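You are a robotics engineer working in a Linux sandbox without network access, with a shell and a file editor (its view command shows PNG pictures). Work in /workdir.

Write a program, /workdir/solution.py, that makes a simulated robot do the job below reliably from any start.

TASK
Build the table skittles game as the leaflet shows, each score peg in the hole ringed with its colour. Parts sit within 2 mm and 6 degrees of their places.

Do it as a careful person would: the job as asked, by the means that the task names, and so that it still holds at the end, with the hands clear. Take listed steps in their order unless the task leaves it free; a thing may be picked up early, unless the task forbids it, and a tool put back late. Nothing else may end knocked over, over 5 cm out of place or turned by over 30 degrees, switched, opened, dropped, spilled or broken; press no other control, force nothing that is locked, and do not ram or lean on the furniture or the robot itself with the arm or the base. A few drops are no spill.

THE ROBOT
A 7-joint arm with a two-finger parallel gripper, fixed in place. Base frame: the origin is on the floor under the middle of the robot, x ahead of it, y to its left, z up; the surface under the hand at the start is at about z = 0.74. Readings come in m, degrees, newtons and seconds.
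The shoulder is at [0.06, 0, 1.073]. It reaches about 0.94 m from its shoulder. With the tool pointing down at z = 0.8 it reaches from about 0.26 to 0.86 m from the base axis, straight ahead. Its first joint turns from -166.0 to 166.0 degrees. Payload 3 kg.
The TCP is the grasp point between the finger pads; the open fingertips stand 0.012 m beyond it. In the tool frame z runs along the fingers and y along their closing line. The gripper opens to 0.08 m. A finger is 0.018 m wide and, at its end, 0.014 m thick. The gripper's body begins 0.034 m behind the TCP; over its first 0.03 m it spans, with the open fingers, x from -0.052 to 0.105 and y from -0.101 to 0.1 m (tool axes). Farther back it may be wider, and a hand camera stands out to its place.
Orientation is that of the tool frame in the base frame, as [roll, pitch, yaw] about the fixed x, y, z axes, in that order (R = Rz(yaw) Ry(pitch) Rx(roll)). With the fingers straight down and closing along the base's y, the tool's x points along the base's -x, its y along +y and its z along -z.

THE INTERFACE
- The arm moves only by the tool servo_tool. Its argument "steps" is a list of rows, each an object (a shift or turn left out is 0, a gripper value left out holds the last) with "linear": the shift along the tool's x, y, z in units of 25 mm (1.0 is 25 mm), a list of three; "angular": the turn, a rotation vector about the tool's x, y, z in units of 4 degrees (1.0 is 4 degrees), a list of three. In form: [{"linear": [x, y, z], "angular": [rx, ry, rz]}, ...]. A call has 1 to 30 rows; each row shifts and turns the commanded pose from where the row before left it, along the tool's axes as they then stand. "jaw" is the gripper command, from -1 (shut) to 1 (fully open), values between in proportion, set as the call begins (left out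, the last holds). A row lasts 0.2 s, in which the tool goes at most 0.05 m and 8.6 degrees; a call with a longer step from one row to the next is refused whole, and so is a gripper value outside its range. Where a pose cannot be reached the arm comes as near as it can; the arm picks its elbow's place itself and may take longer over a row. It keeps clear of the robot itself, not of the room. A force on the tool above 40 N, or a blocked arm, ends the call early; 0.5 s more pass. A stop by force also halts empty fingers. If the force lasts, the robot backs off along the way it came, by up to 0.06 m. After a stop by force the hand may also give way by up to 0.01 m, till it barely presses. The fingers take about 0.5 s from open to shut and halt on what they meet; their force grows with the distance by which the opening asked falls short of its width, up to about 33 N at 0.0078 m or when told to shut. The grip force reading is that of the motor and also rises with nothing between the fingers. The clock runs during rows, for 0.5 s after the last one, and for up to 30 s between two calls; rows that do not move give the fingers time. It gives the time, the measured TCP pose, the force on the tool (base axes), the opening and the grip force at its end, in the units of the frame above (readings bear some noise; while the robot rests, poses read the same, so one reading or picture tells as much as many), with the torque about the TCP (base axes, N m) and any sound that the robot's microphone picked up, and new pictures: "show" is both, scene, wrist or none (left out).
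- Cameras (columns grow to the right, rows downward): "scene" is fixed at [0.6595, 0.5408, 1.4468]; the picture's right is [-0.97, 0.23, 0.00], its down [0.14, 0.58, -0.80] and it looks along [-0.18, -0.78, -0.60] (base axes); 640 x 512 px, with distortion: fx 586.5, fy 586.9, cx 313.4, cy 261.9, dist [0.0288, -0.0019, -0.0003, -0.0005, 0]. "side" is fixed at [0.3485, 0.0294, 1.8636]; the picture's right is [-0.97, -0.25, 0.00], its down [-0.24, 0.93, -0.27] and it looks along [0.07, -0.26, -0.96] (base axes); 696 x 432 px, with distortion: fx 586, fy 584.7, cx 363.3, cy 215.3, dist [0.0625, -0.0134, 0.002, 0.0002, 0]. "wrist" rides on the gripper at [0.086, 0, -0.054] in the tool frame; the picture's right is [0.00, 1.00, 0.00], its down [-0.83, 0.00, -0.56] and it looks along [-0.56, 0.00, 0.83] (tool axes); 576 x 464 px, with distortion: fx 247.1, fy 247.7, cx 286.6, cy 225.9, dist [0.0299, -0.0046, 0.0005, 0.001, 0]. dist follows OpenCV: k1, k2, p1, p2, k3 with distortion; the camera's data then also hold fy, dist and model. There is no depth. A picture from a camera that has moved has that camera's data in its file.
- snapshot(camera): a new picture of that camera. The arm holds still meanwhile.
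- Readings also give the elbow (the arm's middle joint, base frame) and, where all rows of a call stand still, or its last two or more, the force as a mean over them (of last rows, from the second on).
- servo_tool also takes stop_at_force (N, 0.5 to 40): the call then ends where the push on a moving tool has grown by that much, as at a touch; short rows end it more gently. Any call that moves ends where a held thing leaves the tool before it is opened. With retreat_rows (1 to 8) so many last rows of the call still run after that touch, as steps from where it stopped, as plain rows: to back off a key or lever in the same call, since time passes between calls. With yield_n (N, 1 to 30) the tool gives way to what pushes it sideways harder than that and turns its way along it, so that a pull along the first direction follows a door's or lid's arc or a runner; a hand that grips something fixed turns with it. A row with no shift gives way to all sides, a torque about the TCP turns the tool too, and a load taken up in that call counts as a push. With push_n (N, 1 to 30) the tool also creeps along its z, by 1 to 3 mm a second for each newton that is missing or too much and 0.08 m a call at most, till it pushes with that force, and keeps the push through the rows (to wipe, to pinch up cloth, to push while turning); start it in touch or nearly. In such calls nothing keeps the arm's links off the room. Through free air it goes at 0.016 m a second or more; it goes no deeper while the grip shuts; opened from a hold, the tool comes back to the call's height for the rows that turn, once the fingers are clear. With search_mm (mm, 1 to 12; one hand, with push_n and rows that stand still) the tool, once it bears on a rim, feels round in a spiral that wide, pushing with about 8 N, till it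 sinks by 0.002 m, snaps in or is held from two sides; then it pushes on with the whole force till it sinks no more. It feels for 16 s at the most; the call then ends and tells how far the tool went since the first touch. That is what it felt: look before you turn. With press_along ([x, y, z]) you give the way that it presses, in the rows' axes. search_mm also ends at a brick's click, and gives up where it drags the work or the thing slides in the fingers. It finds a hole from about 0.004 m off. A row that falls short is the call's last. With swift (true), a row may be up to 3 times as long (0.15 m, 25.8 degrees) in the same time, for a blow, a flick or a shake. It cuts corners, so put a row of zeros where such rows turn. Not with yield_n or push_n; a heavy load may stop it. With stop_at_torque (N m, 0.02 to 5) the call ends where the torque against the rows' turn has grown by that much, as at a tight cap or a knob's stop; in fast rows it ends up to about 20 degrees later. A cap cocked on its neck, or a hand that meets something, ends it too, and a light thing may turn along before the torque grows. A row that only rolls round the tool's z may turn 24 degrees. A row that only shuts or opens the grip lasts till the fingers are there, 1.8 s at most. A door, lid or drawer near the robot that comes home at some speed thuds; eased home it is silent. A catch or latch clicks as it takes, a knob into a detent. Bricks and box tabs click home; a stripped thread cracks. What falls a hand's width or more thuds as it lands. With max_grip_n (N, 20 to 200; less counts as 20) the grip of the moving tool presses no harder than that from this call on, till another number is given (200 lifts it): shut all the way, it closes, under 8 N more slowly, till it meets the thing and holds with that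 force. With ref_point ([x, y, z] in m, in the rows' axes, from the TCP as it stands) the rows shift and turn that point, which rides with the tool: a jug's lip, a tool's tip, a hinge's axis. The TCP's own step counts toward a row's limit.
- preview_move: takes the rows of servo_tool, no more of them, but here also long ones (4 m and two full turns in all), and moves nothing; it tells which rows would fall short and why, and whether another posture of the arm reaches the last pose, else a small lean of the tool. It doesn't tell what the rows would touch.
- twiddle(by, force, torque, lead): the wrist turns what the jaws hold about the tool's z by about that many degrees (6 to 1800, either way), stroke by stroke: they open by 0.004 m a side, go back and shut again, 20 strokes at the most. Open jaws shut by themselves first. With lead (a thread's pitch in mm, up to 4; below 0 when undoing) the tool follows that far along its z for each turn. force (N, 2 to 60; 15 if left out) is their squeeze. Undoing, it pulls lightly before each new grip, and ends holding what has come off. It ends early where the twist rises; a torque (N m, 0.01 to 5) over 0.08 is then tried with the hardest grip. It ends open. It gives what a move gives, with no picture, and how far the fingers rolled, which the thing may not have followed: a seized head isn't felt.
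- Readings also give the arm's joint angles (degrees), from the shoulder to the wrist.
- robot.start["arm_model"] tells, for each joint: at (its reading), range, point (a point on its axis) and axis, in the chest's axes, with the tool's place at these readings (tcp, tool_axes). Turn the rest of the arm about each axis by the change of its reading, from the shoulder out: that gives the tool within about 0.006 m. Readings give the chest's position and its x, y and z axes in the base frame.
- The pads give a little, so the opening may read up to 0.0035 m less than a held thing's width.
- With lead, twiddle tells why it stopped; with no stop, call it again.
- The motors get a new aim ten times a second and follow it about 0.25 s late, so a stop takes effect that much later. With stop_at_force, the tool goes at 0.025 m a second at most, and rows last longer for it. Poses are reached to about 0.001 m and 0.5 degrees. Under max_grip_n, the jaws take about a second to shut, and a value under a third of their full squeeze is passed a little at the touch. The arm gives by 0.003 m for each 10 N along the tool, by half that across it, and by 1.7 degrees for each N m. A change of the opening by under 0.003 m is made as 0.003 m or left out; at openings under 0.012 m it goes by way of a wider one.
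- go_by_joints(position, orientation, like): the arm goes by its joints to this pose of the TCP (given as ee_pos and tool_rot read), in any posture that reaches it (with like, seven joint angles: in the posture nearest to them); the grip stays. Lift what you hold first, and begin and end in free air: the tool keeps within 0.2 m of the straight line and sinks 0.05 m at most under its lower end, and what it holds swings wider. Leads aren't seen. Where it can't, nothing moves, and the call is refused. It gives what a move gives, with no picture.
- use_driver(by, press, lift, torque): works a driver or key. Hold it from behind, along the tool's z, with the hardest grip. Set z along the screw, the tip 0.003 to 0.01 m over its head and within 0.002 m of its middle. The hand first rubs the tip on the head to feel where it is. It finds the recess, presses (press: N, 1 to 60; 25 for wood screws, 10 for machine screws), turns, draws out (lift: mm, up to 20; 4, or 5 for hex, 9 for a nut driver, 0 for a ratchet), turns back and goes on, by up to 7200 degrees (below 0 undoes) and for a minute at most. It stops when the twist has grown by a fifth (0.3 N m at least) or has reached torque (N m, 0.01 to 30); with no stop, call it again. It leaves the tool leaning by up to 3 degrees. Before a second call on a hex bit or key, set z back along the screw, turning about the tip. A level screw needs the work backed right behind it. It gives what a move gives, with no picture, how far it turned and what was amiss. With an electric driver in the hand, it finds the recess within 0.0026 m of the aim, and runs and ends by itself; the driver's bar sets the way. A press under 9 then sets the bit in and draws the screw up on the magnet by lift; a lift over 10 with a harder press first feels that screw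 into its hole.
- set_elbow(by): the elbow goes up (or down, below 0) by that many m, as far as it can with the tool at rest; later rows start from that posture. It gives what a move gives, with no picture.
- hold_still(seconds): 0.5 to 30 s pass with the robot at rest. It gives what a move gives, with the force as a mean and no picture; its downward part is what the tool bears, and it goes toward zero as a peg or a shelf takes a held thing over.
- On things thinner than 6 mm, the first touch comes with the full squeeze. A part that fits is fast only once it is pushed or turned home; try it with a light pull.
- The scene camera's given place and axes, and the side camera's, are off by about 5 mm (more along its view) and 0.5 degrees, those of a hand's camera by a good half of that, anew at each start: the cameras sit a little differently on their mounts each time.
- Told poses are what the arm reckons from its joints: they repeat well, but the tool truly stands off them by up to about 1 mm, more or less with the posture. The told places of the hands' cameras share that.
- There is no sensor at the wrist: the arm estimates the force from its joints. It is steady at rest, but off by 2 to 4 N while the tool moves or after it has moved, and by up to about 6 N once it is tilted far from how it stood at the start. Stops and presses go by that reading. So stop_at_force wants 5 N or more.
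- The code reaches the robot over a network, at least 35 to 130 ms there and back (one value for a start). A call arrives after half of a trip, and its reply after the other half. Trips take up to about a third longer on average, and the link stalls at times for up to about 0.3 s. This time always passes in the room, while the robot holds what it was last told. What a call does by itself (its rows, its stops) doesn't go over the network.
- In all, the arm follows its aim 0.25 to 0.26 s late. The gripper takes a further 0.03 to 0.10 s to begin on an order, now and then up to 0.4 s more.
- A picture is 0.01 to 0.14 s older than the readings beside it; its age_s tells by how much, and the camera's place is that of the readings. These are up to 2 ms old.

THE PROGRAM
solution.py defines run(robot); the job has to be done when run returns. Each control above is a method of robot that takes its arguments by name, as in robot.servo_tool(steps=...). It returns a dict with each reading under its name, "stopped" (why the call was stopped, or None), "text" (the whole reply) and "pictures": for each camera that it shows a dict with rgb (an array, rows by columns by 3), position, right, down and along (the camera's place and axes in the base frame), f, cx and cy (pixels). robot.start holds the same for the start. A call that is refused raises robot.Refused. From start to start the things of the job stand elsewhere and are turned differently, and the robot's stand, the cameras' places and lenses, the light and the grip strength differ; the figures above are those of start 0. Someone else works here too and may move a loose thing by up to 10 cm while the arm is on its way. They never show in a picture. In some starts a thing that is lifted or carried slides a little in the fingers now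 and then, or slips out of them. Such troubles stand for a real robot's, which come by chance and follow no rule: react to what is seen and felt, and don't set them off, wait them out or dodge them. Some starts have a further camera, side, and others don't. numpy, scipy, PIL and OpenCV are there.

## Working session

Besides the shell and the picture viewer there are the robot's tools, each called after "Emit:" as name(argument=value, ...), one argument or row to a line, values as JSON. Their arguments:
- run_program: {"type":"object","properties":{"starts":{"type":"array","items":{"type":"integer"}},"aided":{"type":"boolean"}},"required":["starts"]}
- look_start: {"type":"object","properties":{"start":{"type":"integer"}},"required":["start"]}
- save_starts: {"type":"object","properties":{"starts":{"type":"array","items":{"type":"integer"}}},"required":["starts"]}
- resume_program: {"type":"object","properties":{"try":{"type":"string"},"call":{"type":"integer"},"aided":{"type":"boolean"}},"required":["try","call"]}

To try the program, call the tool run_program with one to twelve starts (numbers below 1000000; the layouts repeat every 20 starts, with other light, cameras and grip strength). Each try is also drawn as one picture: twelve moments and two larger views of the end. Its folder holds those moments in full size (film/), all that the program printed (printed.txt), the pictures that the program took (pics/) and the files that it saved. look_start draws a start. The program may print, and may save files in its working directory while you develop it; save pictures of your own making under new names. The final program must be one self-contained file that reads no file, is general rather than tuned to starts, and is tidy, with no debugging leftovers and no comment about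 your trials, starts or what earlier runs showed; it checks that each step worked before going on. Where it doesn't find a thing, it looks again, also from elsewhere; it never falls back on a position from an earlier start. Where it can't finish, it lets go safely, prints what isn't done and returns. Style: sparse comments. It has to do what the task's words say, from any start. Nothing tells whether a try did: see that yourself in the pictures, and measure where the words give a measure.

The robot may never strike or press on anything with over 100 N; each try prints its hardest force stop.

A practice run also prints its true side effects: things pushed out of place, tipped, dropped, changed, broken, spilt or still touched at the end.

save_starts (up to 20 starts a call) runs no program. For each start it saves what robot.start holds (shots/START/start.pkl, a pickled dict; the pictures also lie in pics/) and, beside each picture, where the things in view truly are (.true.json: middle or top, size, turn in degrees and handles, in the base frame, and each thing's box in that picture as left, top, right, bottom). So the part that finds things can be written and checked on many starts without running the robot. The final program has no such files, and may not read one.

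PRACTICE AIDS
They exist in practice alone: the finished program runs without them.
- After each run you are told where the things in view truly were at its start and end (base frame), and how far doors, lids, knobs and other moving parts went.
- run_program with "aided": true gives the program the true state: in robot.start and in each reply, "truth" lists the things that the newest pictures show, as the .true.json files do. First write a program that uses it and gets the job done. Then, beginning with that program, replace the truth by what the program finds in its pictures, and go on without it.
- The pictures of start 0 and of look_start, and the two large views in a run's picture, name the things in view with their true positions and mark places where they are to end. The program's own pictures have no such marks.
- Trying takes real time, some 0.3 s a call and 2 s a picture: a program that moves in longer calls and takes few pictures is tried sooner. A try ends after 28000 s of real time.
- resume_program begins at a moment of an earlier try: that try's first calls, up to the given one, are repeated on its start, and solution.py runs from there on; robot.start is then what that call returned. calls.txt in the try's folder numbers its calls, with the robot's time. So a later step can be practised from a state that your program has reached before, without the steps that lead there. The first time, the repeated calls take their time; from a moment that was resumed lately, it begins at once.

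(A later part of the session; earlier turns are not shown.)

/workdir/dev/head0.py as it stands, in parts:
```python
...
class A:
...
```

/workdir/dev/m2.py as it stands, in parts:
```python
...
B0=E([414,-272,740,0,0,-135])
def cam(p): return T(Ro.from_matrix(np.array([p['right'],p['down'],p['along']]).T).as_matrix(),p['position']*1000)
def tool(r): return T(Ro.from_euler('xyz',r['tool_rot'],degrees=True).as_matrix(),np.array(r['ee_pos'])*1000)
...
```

View /workdir/v/a.png

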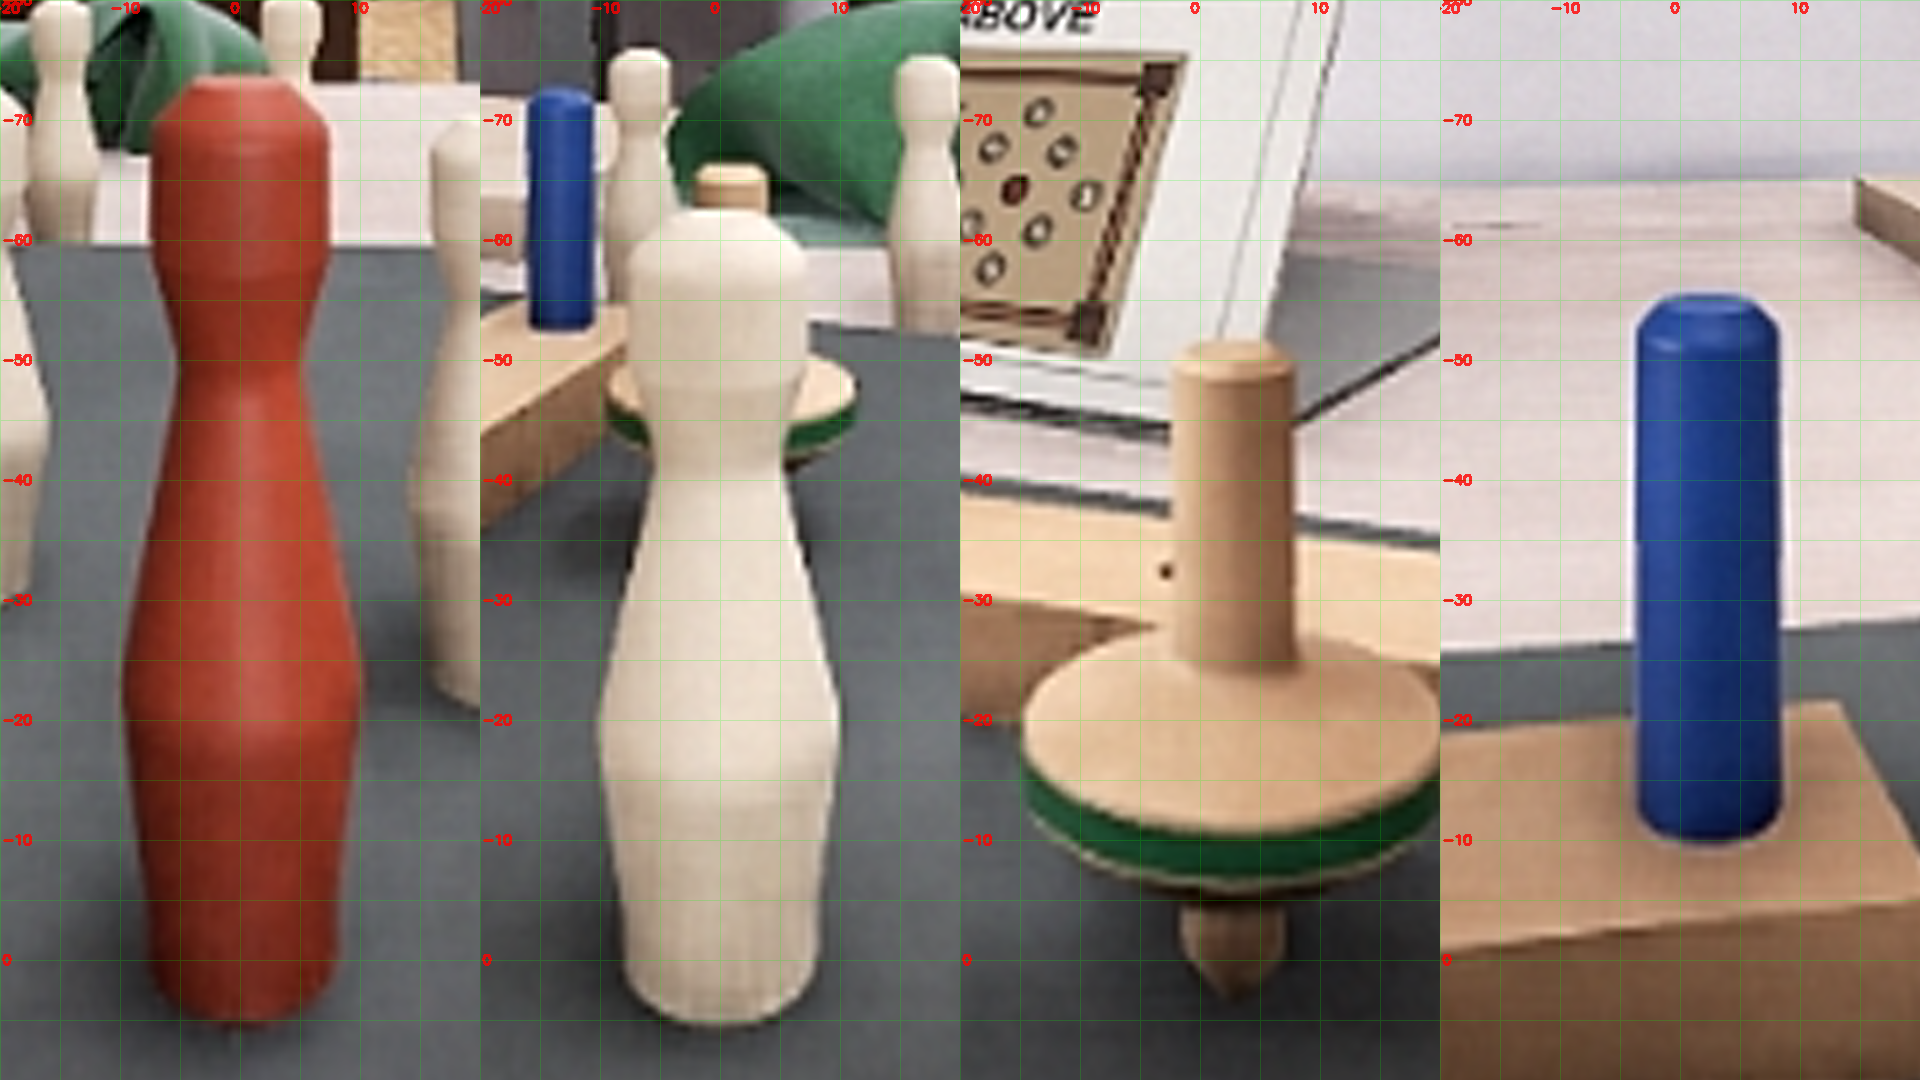

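```bash
mkdir -p /workdir/dev/src; cd /workdir/dev; cat > src/a_geom.py <<'E'
"""Builds the table skittles game in the order of its leaflet.

Lengths are in mm and angles in degrees. Poses are 4x4 matrices in the bench frame, which has its
origin on the table top under the middle of the board as first seen, x along the board, z up.
"""
import itertools

import cv2
import numpy as np
from numpy.linalg import inv, norm
from scipy import ndimage
from scipy.spatial.transform import Rotation

X, Y, Z = np.eye(3)


class Trouble(Exception):
    """A step did not go as planned."""


# ---------------------------------------------------------------- geometry

def unit(v):
    v = np.asarray(v, float)
    return v / np.maximum(norm(v, axis=-1, keepdims=True), 1e-12)


def pose(place, axes=np.eye(3)):
    T = np.eye(4)
    T[:3, :3], T[:3, 3] = axes, place
    return T


def shift(x=0.0, y=0.0, z=0.0):
    return pose((x, y, z))


def motion(v):
    """The pose given by a shift and a rotation vector."""
    return pose(v[:3], cv2.Rodrigues(np.radians(np.asarray(v[3:6], float)))[0])


def spin(axis, angle):
    return motion(np.r_[0, 0, 0, np.asarray(axis, float) * angle])


def twist(T):
    """The inverse of motion."""
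    return np.r_[T[:3, 3], Rotation.from_matrix(T[:3, :3]).as_rotvec(degrees=True)]


def apply(T, points):
    return np.asarray(points, float) @ T[:3, :3].T + T[:3, 3]


def angle(a, b):
    return np.degrees(np.arccos(np.clip(unit(a) @ unit(b), -1, 1)))


def heading(v):
    return np.degrees(np.arctan2(v[1], v[0]))


def bearing(degrees):
    return np.array([np.cos(np.radians(degrees)), np.sin(np.radians(degrees)), 0])


def wrap(degrees, period=360):
    return (degrees + period / 2) % period - period / 2


def frame_of(place, z, y):
    """The pose with this z axis and its y axis as near to y as can be."""
    z = unit(z)
    x = unit(np.cross(y, z))
    return pose(place, np.c_[x, np.cross(z, x), z])


def swing(a, b):
    """The shortest turn that takes direction a to direction b."""
    axis = np.cross(a, b)
    if norm(axis) < 1e-9:
        axis = np.cross(a, X if abs(unit(a)[0]) < 0.9 else Y)
    return spin(unit(axis), angle(a, b))


def about(point, T):
    """The turn T made about this point."""
    return pose(point) @ T @ pose(-np.asarray(point))


def blend(A, B, share):
    T = A @ motion(twist(inv(A) @ B) * share)
    T[:3, 3] = A[:3, 3] + (B[:3, 3] - A[:3, 3]) * share
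    return T


def corners(low, high):
    return np.array(list(itertools.product(*zip(low, high))), float)


def box_distance(points, low, high):
    """Signed distance of points from a box."""
    d = np.maximum(np.subtract(low, points), np.subtract(points, high))
    return norm(np.maximum(d, 0), axis=-1) + np.minimum(d.max(-1), 0)


def box_skin(low, high, step):
    ticks = [np.linspace(a, b, int(np.ceil((b - a) / step)) + 1) for a, b in zip(low, high)]
    grid = np.stack(np.meshgrid(*ticks, indexing="ij"), -1).reshape(-1, 3)
    return grid[box_distance(grid, low, high) > -1e-6]


def ramp(value, low, high):
    return np.clip((value - low) / (high - low), 0, 1)

E
cat > src/b_shapes.py <<'E'

# ---------------------------------------------------------------- shapes

class Shape:
    """A rigid shape. Its contour is a set of points, each with the direction across the edge."""

    def unhidden(self, points, eye):
        steps = np.r_[1.5, 2.5, np.arange(4, 60, 2.5)]
        rays = points[:, None] + unit(eye - points)[:, None] * steps[:, None]
        return self.depth(rays).max(1) < 0.15

    def outline(self, eye):
        """The edges seen from eye: points, directions across them, and which are silhouette."""
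        points, across, rim = self.edges(eye)
        keep = self.unhidden(points, eye)
        return points[keep], across[keep], rim[keep]


def facing_edges(points, first, second, eye):
    """For edges between two faces: which are seen, the direction across, which are silhouette."""
    sight = unit(eye - points)
    a, b = (first * sight).sum(1), (second * sight).sum(1)
    across = unit(np.cross(np.cross(first, second), sight))
    across *= np.where((across * (first + second)).sum(1) < 0, -1, 1)[:, None]
    return (a > 0) | (b > 0), across, (a > 0) != (b > 0)


class Turned(Shape):
    """A shape turned on a lathe about z; the profile lists (radius, height) from the foot up."""
    round = True

    def __init__(self, profile, bands=()):
        self.profile = p = np.array(profile, float)
        self.height, self.radius = p[-1, 1], p[:, 0].max()
        self.middle = np.array([0, 0, self.height / 2])
        side = unit(np.c_[np.diff(p[:, 1]), -np.diff(p[:, 0])])
        flank = []
        for a, b, n in zip(p, p[1:], side):
            count = max(1, round(norm(b - a) / 2))
            flank += [np.r_[a + (b - a) * (i + 0.5) / count, n] for i in range(count)]
        self.flank = np.array(flank)
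        normals = np.vstack([[0, -1], side, [0, 1]])
        rings = []
        for (r, z), a, b in zip(p, normals, normals[1:]):
            if a[0] * b[1] - a[1] * b[0] > 0.02 and r > 1:
                for t in np.linspace(0, 360, int(r * 3) + 4, endpoint=False):
                    e = bearing(t)
                    rings.append([e * r + Z * z, e * a[0] + Z * a[1], e * b[0] + Z * b[1],
                                  X * (z in bands)])
        self.rings = np.array(rings).transpose(1, 0, 2)
        spokes = np.array([bearing(t) for t in range(0, 360, 30)])
        rows = np.vstack([self.flank[::2, :2], p])
        self.skin = np.vstack([spokes * r + Z * z for r, z in rows])
        self.hulls = [np.vstack([spokes * r + Z * z for r, z in p[i:i + 2]])
                      for i in range(len(p) - 1)]

    def depth(self, points):
        z = points[..., 2]
        r = np.interp(z, self.profile[:, 1], self.profile[:, 0])
        inside = r - np.hypot(points[..., 0], points[..., 1])
        return np.minimum(inside, np.minimum(z, self.height - z))

    def edges(self, eye):
        r, z, out, up = self.flank.T
        cos = (r * out + up * (z - eye[2])) / np.maximum(out * np.hypot(*eye[:2]), 1e-9)
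        seen = np.tile(abs(cos) < 1, 2)
        t = np.arccos(np.clip(cos, -1, 1))
        t = np.arctan2(eye[1], eye[0]) + np.r_[t, -t]
        r, z, out, up = np.tile(self.flank.T, 2)
        points = np.c_[r * np.cos(t), r * np.sin(t), z][seen]
        normals = np.c_[out * np.cos(t), out * np.sin(t), up][seen]
        ring, first, second, painted = self.rings
        shown, across, rim = facing_edges(ring, first, second, eye)
        keep = rim | (shown & (painted[:, 0] > 0))
        return (np.vstack([points, ring[keep]]), np.vstack([normals, across[keep]]),
                np.r_[np.ones(len(points), bool), rim[keep]])


class Block(Shape):
    """A box standing on z = 0, with bevelled edges and with boxes cut out of it."""
    round = False

    def __init__(self, size, step, bevel=0.0, cuts=()):
        self.size = np.array(size, float)
        self.low, self.high = self.size * [-0.5, -0.5, 0], self.size * [0.5, 0.5, 1]
        self.height, self.middle = size[2], np.array([0, 0, size[2] / 2])
        self.cuts, self.bevel = cuts, bevel
        self.skin = box_skin(self.low, self.high, 4.5)
        self.hulls = [corners(self.low, self.high)]
        found = []
        planes = [sorted({v[k] for box in [(self.low, self.high), *cuts] for v in box})
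                  for k in range(3)]
        for k, (i, j) in enumerate([(1, 2), (0, 2), (0, 1)]):
            count = max(4, round(self.size[k] / step))
            for a, b in itertools.product(planes[i], planes[j]):
                line = np.zeros((count, 3))
                line[:, i], line[:, j] = a, b
                line[:, k] = np.linspace(self.low[k] + 1.5, self.high[k] - 1.5, count)
                outward = [(np.eye(3)[i] * s, np.eye(3)[j] * t) for s in (1, -1) for t in (1, -1)]
                solid = np.array([self.depth(line - 0.1 * (u + v)) > 0 for u, v in outward])
                for n in np.flatnonzero(solid.sum(0) == 1):
                    found.append([line[n], *outward[solid[:, n].argmax()]])
        points, first, second = np.array(found).transpose(1, 0, 2)
        if bevel:
            slant = unit(first + second)
            points = np.vstack([points - bevel * second, points - bevel * first])
            first, second = np.vstack([first, second]), np.vstack([slant, slant])
        self.creases = points, first, second

    def depth(self, points):
        def into(low, high):
            d = np.minimum(points - low, high - points)
            return np.minimum(np.minimum(d[..., 0], d[..., 1]), d[..., 2])
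        inside = into(self.low + self.bevel / 2, self.high - self.bevel / 2) + self.bevel / 2 * 0
        if not self.bevel:
            for low, high in self.cuts:
                inside = np.minimum(inside, -into(np.array(low), np.array(high)))
            return inside
        return inside if points.ndim == 3 else into(self.low, self.high)

    def edges(self, eye):
        shown, across, rim = facing_edges(*self.creases, eye)
        keep = rim if self.bevel else shown
        return self.creases[0][keep], across[keep], rim[keep]


MAT_TOP, BOARD_TOP = 9.0, 27.0
SOCKETS = [(105 * a, 80 * b) for a, b in ((-1, 1), (1, 1), (-1, -1), (1, -1))]
RINGED = {"blue peg": (-78, 56), "red peg": (-78, -56)}
TOP_HOLE = (-66, 0)
SPOTS = [(25 + 27 * (i + j), 27 * (i - j)) for i in (-1, 0, 1) for j in (-1, 0, 1)]


class Board(Shape):
    """The marks on the board's face; across each, the picture grows brighter."""
    middle = np.array([0, 0, BOARD_TOP])
    low, high = np.array([-124, -99, MAT_TOP]), np.array([124, 99, BOARD_TOP])
    hulls = [corners(low, high)]
    skin = box_skin(low, high, 6)

    def __init__(self):
        discs = [(TOP_HOLE, 4.25, 14)]
        for x, y in RINGED.values():
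            discs += [((x, y), 8.5, 24)] + [((x + 13 * i, y), 3.2, 10) for i in (1, 2, 3)]
        marks = [(np.r_[c, BOARD_TOP] + bearing(t) * r, bearing(t))
                 for c, r, n in discs for t in np.linspace(0, 360, n, endpoint=False)]
        marks += [(np.r_[c, BOARD_TOP] + bearing(t) * 11.2 + bearing(t + 90) * s, bearing(t))
                  for c in SOCKETS for t in (0, 90, 180, 270) for s in np.linspace(-9, 9, 7)]
        self.points, self.across = np.array(marks).transpose(1, 0, 2)

    def outline(self, eye):
        tangent = np.cross(Z, self.across)
        across = unit(np.cross(tangent, eye - self.points))
        return self.points, across, np.zeros(len(across), bool)


SKITTLE = np.array([(8, 0), (8.2, 4), (9.5, 17), (10, 21), (5.2, 42), (7.5, 50), (7.5, 58), (4, 62)])
PEG = Turned([(2.2, 0), (3, 1), (3, 9.99), (5, 10), (6, 11), (6, 51), (4.2, 53)])
GROOVES = [((5, -4.2, 10), (12, 4.2, 49)), ((-4.2, 5, 10), (4.2, 12, 49))]
BOARD = Board()
SHAPES = {
    "post": Block((22, 22, 48), 2.5, cuts=GROOVES),
    "long rail": Block((199, 8, 28), 3.5, bevel=0.8),
    "short rail": Block((149, 8, 28), 3.5, bevel=0.8),
    "king": Turned(SKITTLE * [1, 73 / 62]),
    "skittle": Turned(SKITTLE),
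    "blue peg": PEG,
    "red peg": PEG,
    "top": Turned([(0.5, 0), (4, 4), (4, 10), (17, 18), (17, 23), (5, 27), (5, 51), (3.5, 53)],
                  bands=(18, 23)),
}


def hand_boxes(width):
    """The hand as boxes in the tool frame: six for the fingers, then body, camera and wrist."""
    w = width / 2
    finger = [((-9.2, w, -7.5), (9.2, w + 14.3, 11.5)), ((-10, w + 3, -15), (10, w + 21, -5)),
              ((-10.7, w + 9, -34), (10.7, w + 26.5, -13))]
    mirrored = [((a[0], -b[1], a[2]), (b[0], -a[1], b[2])) for a, b in finger]
    return np.array(finger + mirrored + [
        ((-19, -102, -110), (19, 102, -34)), ((-53, -16, -81), (-19, 16, -44)),
        ((80, -14, -82), (98, 14, -49)), ((19, -14, -98), (108, 14, -62)),
        ((-45, -45, -260), (45, 45, -105))], float)

E
cat > src/c_view.py <<'E'

# ---------------------------------------------------------------- pictures

def told_camera(picture):
    axes = np.c_[picture["right"], picture["down"], picture["along"]]
    return pose(np.array(picture["position"]) * 1000, Rotation.from_matrix(axes).as_matrix())


def sample(image, uv, border=cv2.BORDER_REPLICATE, how=cv2.INTER_LINEAR):
    """The image's values at a 2-d array of pixel places."""
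    uv = np.clip(uv, -3000, 3000).astype(np.float32)
    return cv2.remap(image, uv, None, how, borderMode=border)


class View:
    """A picture and where it was taken from."""

    def __init__(self, picture, camera, tool=None, width=0.0):
        self.picture, self.camera, self.tool, self.width = picture, camera, tool, width
        self.rgb = np.asarray(picture["rgb"], np.float32) / 255
        self.free = np.zeros(self.rgb.shape[:2], np.uint8)
        self.free[3:-3, 3:-3] = 1
        if tool is not None:
            boxes = hand_boxes(width)[:7]
            boxes[6, 0, 2] = -50
            for low, high in boxes:
                self.paint(self.free, apply(tool, corners(low - 0.7, high + 0.7)), 0)

    @property
    def eye(self):
        return self.camera[:3, 3]

    def lens(self, q):
        """Pixel places of points given in the camera's frame."""
        p = self.picture
        k1, k2, p1, p2, k3 = p.get("dist", np.zeros(5))
        depth = np.maximum(q[..., 2], 1)
        x, y = q[..., 0] / depth, q[..., 1] / depth
        r = np.minimum(x * x + y * y, 3)
        gain = 1 + r * (k1 + r * (k2 + r * k3))
        xy = np.clip(x * y, -3, 3)
        u = x * gain + 2 * p1 * xy + p2 * (r + 2 * np.minimum(x * x, 3))
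        v = y * gain + 2 * p2 * xy + p1 * (r + 2 * np.minimum(y * y, 3))
        return np.stack([u * p["f"] + p["cx"], v * p.get("fy", p["f"]) + p["cy"]], -1)

    def pixels(self, points):
        return self.lens((points - self.eye) @ self.camera[:3, :3])

    def paint(self, image, points, value):
        """Fills the convex hull of the points' images."""
        uv = np.clip(self.pixels(points), -3000, 3000)
        hull = cv2.convexHull(np.round(uv * 8).astype(np.int32))
        cv2.fillConvexPoly(image, hull, value, shift=3)

    def at(self, image, uv):
        flat = np.reshape(uv, (-1, 1, 2))
        if not len(flat):
            return np.zeros(uv.shape[:-1] + image.shape[2:], image.dtype)
        how = cv2.INTER_NEAREST if image.dtype == np.uint8 else cv2.INTER_LINEAR
        values = sample(image, uv if uv.ndim == 3 else flat, cv2.BORDER_CONSTANT, how)
        return values.reshape(uv.shape[:-1] + image.shape[2:])

    def clear_of(self, place, others):
        """Where the picture is covered neither by the hand nor by things nearer than place."""
        free = self.free.copy()
        limit = norm(place - self.eye)
        for shape, T in others:
            middle = apply(T, shape.middle)
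            if norm(middle - self.eye) < limit and (middle - self.eye) @ self.camera[:3, 2] > 20:
                for hull in shape.hulls:
                    self.paint(free, apply(T, hull), 0)
        return cv2.erode(free, np.ones((3, 3), np.uint8))


def edge_profiles(view, uv, normal, reach, polarity):
    """How strong an edge lies at each offset along the normals."""
    offsets = np.arange(-reach - 2, reach + 2.01, 0.25)
    along = normal[:, ::-1] * [1, -1]
    line = uv[:, None] + normal[:, None] * offsets[:, None]
    colour = sum(sample(view.rgb, line + along[:, None] * k, how=cv2.INTER_CUBIC)
                 for k in (-0.8, 0, 0.8)) / 3
    slope = ndimage.gaussian_filter1d(colour, 2.0, axis=1, order=1) * 4
    if polarity is None:
        strength = np.maximum(slope[..., 1], 0) * 1.7
    else:
        grey = slope.mean(-1, keepdims=True)
        strength = norm(grey + (slope - grey) * 2, axis=-1)
    return offsets, strength, line


def fit(shape, views, placed, sigma, reaches, masks=None, tint=None):
    """Fits a shape's edges to pictures.

    placed(x, view) is the shape's pose in the camera's frame; sigma is the prior spread of x.
    Returns x and, for each view, the share of edge points that found an edge and their number.
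    """
    sigma = np.asarray(sigma, float)
    x = np.zeros(len(sigma))
    masks = masks or [view.free for view in views]
    for reach in reaches:
        slopes, strengths, owner = [], [], []
        for k, (view, mask) in enumerate(zip(views, masks)):
            T = placed(x, view)
            points, across, rim = shape.outline(inv(T)[:3, 3])
            uv = view.lens(apply(T, points))
            keep = view.at(mask, uv) > 0
            if not keep.any():
                continue
            points, across, rim, uv = points[keep], across[keep], rim[keep], uv[keep]
            sight = points - inv(T)[:3, 3]
            along = view.lens(apply(T, points + 0.05 * unit(np.cross(sight, across)))) - uv
            normal = unit(along[:, ::-1] * [1, -1])
            outward = view.lens(apply(T, points + 0.05 * across)) - uv
            normal *= np.sign((normal * outward).sum(1) + 1e-12)[:, None]
            moved = [view.lens(apply(placed(x + d, view), points)) for d in np.eye(len(x)) * 0.01]
            slopes.append(np.stack([((m - uv) * normal).sum(1) * 100 for m in moved], 1))
            offsets, strength, line = edge_profiles(view, uv, normal, reach, tint)
            if tint is not None:
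                like = view.at(view.likeness(tint), line)
                inner, outer = np.roll(like, 6, 1), np.roll(like, -6, 1)
                gate = (0.15 + 0.85 * inner) * (1 - 0.6 * outer)
                strength = strength * np.where(rim[:, None], gate, np.maximum(inner, outer) * 0.7 + 0.1)
            strengths.append(strength)
            owner.append(np.full(len(uv), k))
        if not slopes:
            return x, np.zeros(len(views)), np.zeros(len(views))
        J, S, owner = np.vstack(slopes), np.vstack(strengths), np.concatenate(owner)
        before, peak, after = S[:, 7:-9], S[:, 8:-8], S[:, 9:-7]
        where = offsets[8:-8] + 0.125 * np.clip(
            (before - after) / np.minimum(before - 2 * peak + after, -1e-9), -1, 1)
        worth = np.where((peak >= before) & (peak > after), peak / (peak + 0.04), 0)
        step, rows = np.zeros(len(x)), np.arange(len(J))
        for spread in reach * np.array([0.7, 0.5, 0.35, 0.25, 0.2]):
            miss = where - (J @ step)[:, None]
            vote = worth / (1 + (miss / spread) ** 2)
            best = vote.argmax(1)
            weight = vote[rows, best] * worth[rows, best] / (1 + (miss[rows, best] / spread) ** 2)
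            weight = weight / (0.35 * max(reach, 1.5)) ** 2
            step = np.linalg.solve(J.T @ (J * weight[:, None]) + np.diag(sigma ** -2),
                                   J.T @ (weight * where[rows, best]) - x / sigma ** 2)
        x = x + step
    met = (ramp(worth, 0.12, 0.35) * (abs(where - (J @ step)[:, None]) < 0.7)).max(1)
    count = np.bincount(owner, minlength=len(views))
    return x, np.bincount(owner, met, len(views)) / np.maximum(count, 1), count


def ground_map(view, centre, half, step, height):
    """The picture as seen from straight above, at this height."""
    ticks = np.arange(-half, half + step / 2, step)
    x, y = np.meshgrid(centre[0] + ticks, centre[1] + ticks)
    uv = view.pixels(np.stack([x, y, np.full_like(x, height)], -1))
    return sample(view.rgb, uv), view.at(view.free, uv)


def board_pattern(step, yaw):
    """Brightness and redness of the board from above, turned by yaw."""
    fine = np.full((361, 361, 2), (0.3, 0), np.float32)
    fine[81:280, 56:305] = 0.85, 0
    for x, y in SOCKETS:
        fine[169 + y:192 + y, 169 + x:192 + x, 0] = 0.4
    for (x, y), redness in zip(RINGED.values(), (-1, 1)):
        cv2.circle(fine, (180 + x, 180 + y), 8, (0.35, redness), -1)
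        for i in range(4):
            cv2.circle(fine, (180 + x + 13 * i, 180 + y), 3, (0.1, 0), -1)
    mask = np.zeros((361, 361, 1), np.float32)
    mask[63:298, 32:329] = 1
    half = int(185 / step)
    M = cv2.getRotationMatrix2D((180, 180), -yaw, 1 / step)
    M[:, 2] += half - 180
    fine = np.dstack([cv2.GaussianBlur(fine, (0, 0), step * 0.6), mask])
    return cv2.warpAffine(fine, M, (2 * half + 1,) * 2)


def spot_board(view, centre, half, height, step):
    """The likeliest pose of the board within half of centre, and how well it matches."""
    rgb, free = ground_map(view, centre, half + 185, step, height)
    grey = rgb.mean(-1)
    grey = np.where(free > 0, grey, grey[free > 0].mean() if free.any() else 0).astype(np.float32)
    redness = (rgb[..., 0] - rgb[..., 1:].max(-1)).clip(0) - (rgb[..., 2] - rgb[..., 0]).clip(0)
    redness = (redness - cv2.blur(redness, (int(60 / step),) * 2)) * free

    def match(yaw):
        light, red, mask = cv2.split(board_pattern(step, yaw))
        light = (light - (light * mask).sum() / mask.sum()) * mask
        mean, power, cross, rings = (cv2.matchTemplate(a, b, cv2.TM_CCORR) for a, b in (
            (grey, mask), (grey * grey, mask), (grey, light), (redness, red)))
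        spread = np.sqrt(np.maximum(power - mean ** 2 / mask.sum(), mask.sum() * 0.01))
        score = cross / spread / norm(light) + np.clip(rings / abs(red).sum(), -0.2, 0.2)
        row, column = np.unravel_index(score.argmax(), score.shape)
        return score[row, column], yaw, (np.array([column, row]) - (len(score) - 1) / 2) * step

    best = max(map(match, range(0, 360, 6)), key=lambda m: m[0])
    score, yaw, offset = max(map(match, best[1] + np.arange(-4, 5)), key=lambda m: m[0])
    return pose(np.r_[centre[:2] + offset, height - BOARD_TOP]) @ spin(Z, yaw), score

E
cat > lib.py <<'E'
import glob,pickle,json,sys,time
for f in sorted(glob.glob('/workdir/dev/src/[a-y]_*.py')): exec(compile(open(f).read(),f,'exec'))
np.set_printoptions(suppress=True,precision=2,linewidth=180)
E
cat > t_board.py <<'E'
exec(open('/workdir/dev/lib.py').read())
for s in sys.argv[1:]:
    d=pickle.load(open(f'/workdir/shots/{s}/start.pkl','rb'))
    b=[o for c in d['pictures'] for o in json.load(open(f'/workdir/shots/{s}/pics/000_{c}.true.json'))['things'] if o['name']=='skittle table'][0]
    out=[];t=time.time()
    for c,p in d['pictures'].items():
        if c=='wrist':continue
        T,sc=spot_board(View(p,told_camera(p)),np.array([300,0.]),750,767,4)
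        out.append(f"{c} {sc:.2f} {(T[:2,3]-np.array(b['centre'][:2])*1000).round()} {wrap(heading(T[:3,0])-b['yaw']):.0f}")
    print(s,out,round(time.time()-t,1))
E
python3 t_board.py $(seq 0 19)
```

```text
0 ['scene 1.06 [4. 2.] -1', 'side 1.15 [8. 6.] 0'] 1.2
1 ['scene 1.04 [ -7. -16.] 0', 'side 1.13 [1. 4.] 0'] 1.1
2 ['scene 1.12 [ 2. 13.] 0', 'side 1.10 [ 2. -3.] 1'] 1.1
3 ['scene 1.06 [-5. -8.] -1', 'side 1.11 [3. 0.] 0'] 1.2
4 ['scene 1.09 [-2.  9.] 0', 'side 1.10 [ 2. -3.] 0'] 1.1
5 ['scene 1.12 [-5. 14.] 0', 'side 1.11 [ 7. -2.] -1'] 1.1
6 ['scene 1.10 [  4. -18.] 0', 'side 1.07 [ 0. -2.] 0'] 1.1
7 ['scene 1.06 [-20.  14.] 0', 'side 0.79 [8. 2.] 0'] 1.1
8 ['scene 0.96 [ 9. 16.] 1', 'side 0.69 [ -7. 188.] -161'] 1.1
9 ['scene 1.08 [-5.  6.] -1', 'side 1.09 [-1.  2.] -1'] 1.1
10 ['scene 1.14 [-5.  6.] 0', 'side 1.10 [-1. -2.] 0'] 1.1
11 ['scene 0.98 [0. 2.] 0', 'side 0.83 [4. 2.] 0'] 1.1
12 ['scene 0.96 [ 0. 18.] -1', 'side 1.08 [-4.  6.] 0'] 1.1
13 ['scene 1.00 [-12.  -8.] -1', 'side 1.10 [0. 8.] 0'] 1.2
14 ['scene 0.92 [-20.   5.] -1', 'side 0.69 [-460.  289.] 179'] 0.9
15 ['scene 1.12 [-1.  2.] -1', 'side 1.09 [ 3. -2.] 0'] 1.5
16 ['scene 1.05 [ 3. 16.] -1', 'side 1.13 [-5.  0.] 0'] 1.5
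17 ['scene 1.05 [-6. -3.] -1', 'side 1.09 [ 2. -7.] 0'] 1.1
18 ['scene 1.04 [-7.  2.] -1', 'side 1.10 [-3. 10.] -1'] 1.1
19 ['scene 1.05 [-18. -11.] -1', 'side 0.70 [ 22. 141.] -76'] 1.1
```

```bash
cd /workdir/dev; cat > src/e_arm.py <<'E'

# ---------------------------------------------------------------- the arm

DOWN = np.diag([-1.0, 1, -1, 1])
CRUISE = 165.0


def hand_pose(place, yaw, lean=(0, 0, 0)):
    """The tool pointing down with its camera looking along the heading yaw, then leant over."""
    return motion(np.r_[place, lean]) @ spin(Z, yaw) @ DOWN


def lean_and_yaw(T):
    lean = swing(-Z, T[:3, 2])
    return twist(lean)[3:], heading(-(inv(lean) @ T)[:3, 0])


class Chain:
    """The arm's kinematics in the base frame, for many postures at once."""

    def __init__(self, start):
        model = start["arm_model"]
        chest = pose(np.array(start["chest position"]) * 1000, np.array(start["chest axes"]).T)
        self.zero, self.limits = np.array(model["at"]), np.array(model["range"], float)
        self.points = apply(chest, np.array(model["point"]) * 1000)
        self.axes = unit(np.array(model["axis"]) @ chest[:3, :3].T)
        self.tool = chest @ pose(np.array(model["tcp"]) * 1000, np.array(model["tool_axes"]).T)
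        self.cross = np.array([np.cross(np.eye(3), a) for a in self.axes])
        self.shoulder = self.points[0]

    def forward(self, q):
        """Tool axes, tool place, and each joint's axis and point."""
        R, p = np.tile(np.eye(3), (len(q), 1, 1)), np.zeros((len(q), 3))
        axes, points = [], []
        for t, a, o, K in zip(np.radians(q - self.zero).T, self.axes, self.points, self.cross):
            axes.append(R @ a)
            points.append(R @ o + p)
            t = t[:, None, None]
            R = R @ (np.eye(3) + np.sin(t) * K + (1 - np.cos(t)) * (K @ K))
            p = points[-1] - R @ o
        return R @ self.tool[:3, :3], R @ self.tool[:3, 3] + p, np.stack(axes, 1), np.stack(points, 1)

    def natural(self, T):
        turn = heading(T[:3, 3] - 200 * T[:3, 2] - self.shoulder)
        middle = self.limits[6].mean()
        return np.array([turn, 25, 0, 110, 0, 45, middle + wrap(turn - lean_and_yaw(T)[1] - middle)])

    def solve(self, poses, seeds=None):
        """Postures for these poses, and whether they reach them."""
        poses = np.array(poses)
        q = np.array([self.natural(T) for T in poses] if seeds is None else seeds, float)
        low, high = self.limits[:, 0] + 5, self.limits[:, 1] - 5
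        low[3] = 29
        for i in range(40):
            q = np.clip(q, low, high)
            R, p, axes, points = self.forward(q)
            error = np.c_[(poses[:, :3, 3] - p) / 400,
                          Rotation.from_matrix(poses[:, :3, :3] @ R.transpose(0, 2, 1)).as_rotvec()]
            J = np.concatenate([np.cross(axes, p[:, None] - points) / 400, axes], 2)
            solver = J @ inv(J.transpose(0, 2, 1) @ J + np.eye(6) * 3e-4)
            ease = (ramp(-q, -low - 25, -low) - ramp(q, high - 25, high)) * 8
            ease[:, 2] -= q[:, 2] * 0.15
            ease = np.radians(ease) * (i < 30)
            dq = ease + (solver @ (error - (ease[:, None] @ J)[:, 0])[..., None])[..., 0]
            dq = np.degrees(dq)
            q = q + dq / np.maximum(abs(dq).max(1, keepdims=True) / 20, 1)
        return q, (norm(error[:, :3], axis=1) < 1 / 400) & (norm(error[:, 3:], axis=1) < 0.006)


class Arm:
    """Moves the tool to poses in the bench frame and takes pictures."""

    def __init__(self, robot):
        self.robot, self.chain = robot, Chain(robot.start)
        self.frame = np.eye(4)
        self.read(robot.start)
        self.aim = self.reached
        self.mount = inv(self.reached) @ told_camera(robot.start["pictures"]["wrist"])
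        self.opening = 80.0

    def read(self, reply):
        self.reply = reply
        turn = Rotation.from_euler("xyz", reply["tool_rot"], degrees=True)
        self.reached = pose(np.array(reply["ee_pos"]) * 1000, turn.as_matrix())
        self.joints = np.array(reply["joint angles"])
        self.width = reply["width"] * 1000

    @property
    def tool(self):
        return inv(self.frame) @ self.reached

    @property
    def goal(self):
        return inv(self.frame) @ self.aim

    @property
    def force(self):
        return np.array(self.reply.get("mean force", self.reply["wrist_force"])) @ self.frame[:3, :3]

    @property
    def shoulder(self):
        return apply(inv(self.frame), self.chain.shoulder)

    def solve(self, poses, seeds=None):
        return self.chain.solve([self.frame @ T for T in poses], seeds)

    def follow(self, path, opening=None, look=False, rest=1, **options):
        """Runs through the poses, one row each. Returns why the arm stopped early, if it did."""
        path = [self.frame @ T for T in path]
        path += [path[-1] if path else self.aim] * rest
        if opening is not None:
            self.opening = opening
            options["jaw"] = float(np.clip(opening / 40 - 1, -1, 1))
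        while path:
            rows = []
            for T in path[:30]:
                step = twist(inv(self.aim) @ T)
                rows.append({"linear": (step[:3] / 25).tolist(), "angular": (step[3:] / 4).tolist()})
                self.aim = T
            path = path[30:]
            self.read(self.robot.servo_tool(
                steps=rows, show="wrist" if look and not path else "none", **options))
            if self.reply["stopped"]:
                self.aim = self.reached
                return self.reply["stopped"]
        return None

    def line(self, A, B, step=40.0, yaw_turn=None):
        """Poses from A to B, at most step apart."""
        (lean_a, yaw_a), (lean_b, yaw_b) = lean_and_yaw(A), lean_and_yaw(B)
        turn = wrap(yaw_b - yaw_a) if yaw_turn is None else yaw_turn
        count = int(max(norm(B[:3, 3] - A[:3, 3]) / step, (abs(turn) + norm(lean_b - lean_a)) / 8)) + 1
        return [hand_pose(A[:3, 3] + (B[:3, 3] - A[:3, 3]) * s, yaw_a + turn * s,
                          lean_a + (lean_b - lean_a) * s) for s in np.arange(1, count + 1) / count]

    def move(self, T, step=40.0, **options):
        return self.follow(self.line(self.goal, T, step), **options)

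    def travel(self, T, height=CRUISE, look=False, opening=None):
        """Goes to T by way of a safe height, turning the wrist the way that its joint allows."""
        A, B = self.goal, T.copy()
        A[2, 3], B[2, 3] = max(A[2, 3], height), max(B[2, 3], height)
        q, now = self.solve([B])[0][0], self.joints
        likely = (q[0] + q[2] - q[6]) - (now[0] + now[2] - now[6])
        turn = likely + wrap(lean_and_yaw(B)[1] - lean_and_yaw(A)[1] - likely)
        path = self.line(self.goal, A) + self.line(A, B, yaw_turn=turn) + self.line(B, T)
        stopped = self.follow(path, opening, look, rest=2)
        if stopped or not self.near(T):
            print("TRAVEL", stopped, twist(inv(T) @ self.tool), self.joints, q)
            self.aim = self.reached
            raise Trouble("the arm did not get where it was sent")

    def near(self, T):
        miss = twist(inv(T) @ self.tool)
        return norm(miss[:3]) < 4 and norm(miss[3:]) < 2.5

    def view(self):
        """The hand camera's picture from the present pose."""
        if "wrist" not in self.reply["pictures"]:
            self.follow([], look=True)
        return View(self.reply["pictures"]["wrist"], self.tool @ self.mount, self.tool, self.width)

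    def sight(self, target, yaw, tilt, distance):
        """The tool pose from which the camera looks at target along this heading and tilt."""
        along = bearing(yaw) * np.sin(np.radians(tilt)) - Z * np.cos(np.radians(tilt))
        down = np.cross(along, bearing(yaw + 90))
        return frame_of(target - along * distance, along, down) @ inv(self.mount)

    def outward(self, place):
        return heading(place - self.shoulder)

E
cat > src/g_job.py <<'E'

# ---------------------------------------------------------------- the job

class Job:
    def __init__(self, robot):
        self.robot, self.arm = robot, Arm(robot)

    def look_at(self, target, yaw, tilt, distance):
        """Takes a picture of target from the reachable pose nearest to the one asked."""
        arm = self.arm
        off = wrap(arm.outward(target) - yaw)
        ways = sorted(itertools.product((0, 0.3, 0.6, 1), (0, 10, 20, 30, -10)),
                      key=lambda w: abs(w[0] * off) * 0.3 + abs(w[1]))
        poses = [arm.sight(target, yaw + a * off, tilt + b, distance) for a, b in ways]
        for T, reached in zip(poses, arm.solve(poses)[1]):
            if reached and norm(T[:2, 3] - arm.shoulder[:2]) > 300:
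                arm.travel(T, look=True)
                return arm.view()
        raise Trouble("no pose to look from")

    def find_board(self):
        arm = self.arm
        found = [spot_board(View(p, told_camera(p)), np.array([300, 0]), 750, 767, 4)
                 for name, p in self.robot.start["pictures"].items() if name != "wrist"]
        arm.frame, score = max(found, key=lambda f: f[1])
        view = self.look_at(BOARD.middle, 90, 20, 260)
        T, score = spot_board(view, np.zeros(2), 60, BOARD_TOP, 1.5)
        print("board", score, twist(T))
        arm.frame = arm.frame @ T
        views = [self.look_at(BOARD.middle, 90 + a, b, c) for a, b, c in
                 ((0, 12, 210), (-75, 25, 190), (-30, 45, 190), (20, 28, 160), (75, 40, 200), (125, 22, 210))]
        self.cal = views
        x, met, count = fit(BOARD, views, lambda x, v: inv(v.camera @ motion(x[6:])) @ motion(x[:6]),
                            [5, 5, 5, 0.1, 0.1, 2, 3, 3, 3, 0.5, 0.5, 0.5], (8, 5, 3, 1.5, 1.5))
        print(x.round(2), met.round(2), count)
        arm.frame, arm.mount = arm.frame @ motion(x[:6]), arm.mount @ motion(x[6:])

E
cat > x_survey.py <<'E'
def run(robot):
    import pickle
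    np.set_printoptions(suppress=True,precision=2,linewidth=180)
    job=Job(robot);job.find_board();arm=job.arm
    views=[]
    for row,(y,tilt,d) in enumerate(((-90,20,300),(90,25,280))):
        for x in np.array([-430,-310,-170,0,170,290,400,490])[::1-2*row]:
            try:
                v=job.look_at(np.array([x,y,20.]),90,tilt,d);views.append((v.picture,v.camera,v.tool,v.width))
                print(x,y,arm.joints,arm.solve([arm.tool])[0][0].round())
            except Trouble as e: print(x,y,e)
    pickle.dump(dict(views=views,frame=arm.frame,mount=arm.mount,start={k:v for k,v in robot.start.items() if k!='pictures'}),open('survey.pkl','wb'))
E
cat > mk.sh <<'E'
#!/bin/bash
cd /workdir/dev; cat src/[a-y]_*.py ${1:-src/z_run.py} > ../solution.py; python3 -m py_compile ../solution.py && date
E
chmod +x mk.sh; ./mk.sh x_survey.py
cat > t_ik.py <<'E'
exec(open('/workdir/dev/lib.py').read())
d=pickle.load(open('/workdir/shots/0/start.pkl','rb'));c=Chain(d)
L=pickle.load(open('/workdir/runs/004_start0/log.pkl','rb'))
Ts=[pose(np.array(l[1]['ee_pos'])*1000,Rotation.from_euler('xyz',l[1]['tool_rot'],degrees=True).as_matrix()) for l in L]
t=time.time();q,ok=c.solve(Ts);print(time.time()-t)
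for l,T,a,o in zip(L,Ts,q,ok):
    j=np.array(l[1]['joint angles']);print(o,a.round(),j.round(),c.forward(j[None])[1][0]-T[:3,3])
E
python3 t_ik.py
```

```text
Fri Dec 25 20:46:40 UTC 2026
0.024675607681274414
True [-37.   0.   0. 153.   0.  27.   8.] [-67.   0.  30. 152.   0.  28.   8.] [-0.02  0.17 -0.32]
True [-39.  16.   0. 125.   3.  63.   4.] [-68.  19.  30. 125.  -7.  63.  12.] [0.8  0.04 0.19]
True [-39.   5.  -0. 150.  -0.  26. -38.] [-74.   6.  34. 150.  -8.  26. -33.] [ 0.19  0.49 -0.04]
True [-41.   3.  -0. 148.  -1.  29. -85.] [-77.   4.  36. 148.  -6.  29. -82.] [-0.23  0.57 -0.48]
True [-28.   7.  -1. 141. -34.  44. -46.] [-68.   9.  39. 140. -41.  47. -42.] [-0.16 -0.22 -0.65]
True [ -39.    4.   -0.  147.   -8.   26. -117.] [ -82.    6.   41.  147.  -16.   27. -111.] [ 0.49 -0.07  0.42]
True [-33.   3.  -0. 135. -13.  58. -26.] [-70.   4.  36. 135. -15.  59. -24.] [0.53 0.01 0.48]
True [-38.  16.   0. 138.   2.  35.   5.] [-71.  19.  31. 138. -15.  36.  18.] [ 0.52 -0.69  0.66]
True [-36.   5.   0. 149.   0.  26.  54.] [-65.   6.  28. 149.  -6.  26.  58.] [-0.15  0.45 -0.36]
True [-32.   4.  -2. 147.   1.  29. 100.] [-58.   4.  24. 147.  -4.  29. 103.] [-0.03 -0.78  0.43]
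True [-47.   5.   2. 145.  42.  38.  54.] [-69.   5.  24. 146.  39.  36.  56.] [1.04 0.11 0.34]
False [-20.   4. -16. 147.  10.  26. 121.] [ 48.  34. -80. 143.  59.  44.  88.] [-0.04  0.67 -0.23]
True [-43.  -2.  -0. 165. -34.   1.  35.] [ 70.   6. -96. 165.  35.   1. -16.] [ 0.13 -0.58  0.36]
True [-38.  -8.   0. 140.   2.  61.   6.] [  70.   22. -110.  139.   24.   66.  -12.] [0.38 0.33 0.19]
True [ 15.  29. -30. 128. -54.  14. 107.] [ 51.  51. -54. 128.  48.  11.  30.] [-0.23  0.34 -0.04]
True [-15.  28.  -1. 125.  -4.  16.  13.] [ 28.  38. -41. 122.  51.  26. -25.] [-0.05  0.48 -0.17]
True [-21.  41.   1.  91.  10.  70.  19.] [ 15.  52. -45.  89.  43.  81.   1.] [-0.35 -0.42 -0.71]
True [  3.  30. -27. 125. -57.  10. 102.] [ 38.  48. -49. 126.  50.   8.  20.] [ 0.02 -0.46 -0.3 ]
False [-65.  19.  53. 171.   4. -26. -36.] [ 140.  -11. -142.  149.  146.    3. -165.] [ 0.05 -0.48  0.44]
False [-15. -44.   1. 186.   2.  10.  -6.] [ 121.   56. -113.  174.   90.   39.  -60.] [ 0.33 -0.13  0.35]
False [-49.   8.  -8. 150. -89.  30. 134.] [ 35.  56. -64. 151.  76.  11.  22.] [ 0.14  0.25 -0.25]
True [ -80.   15.    6.  141.   89.   24. -133.] [  54.  -38. -144.  121. -144.  -19.   74.] [1.03 0.18 0.1 ]
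```

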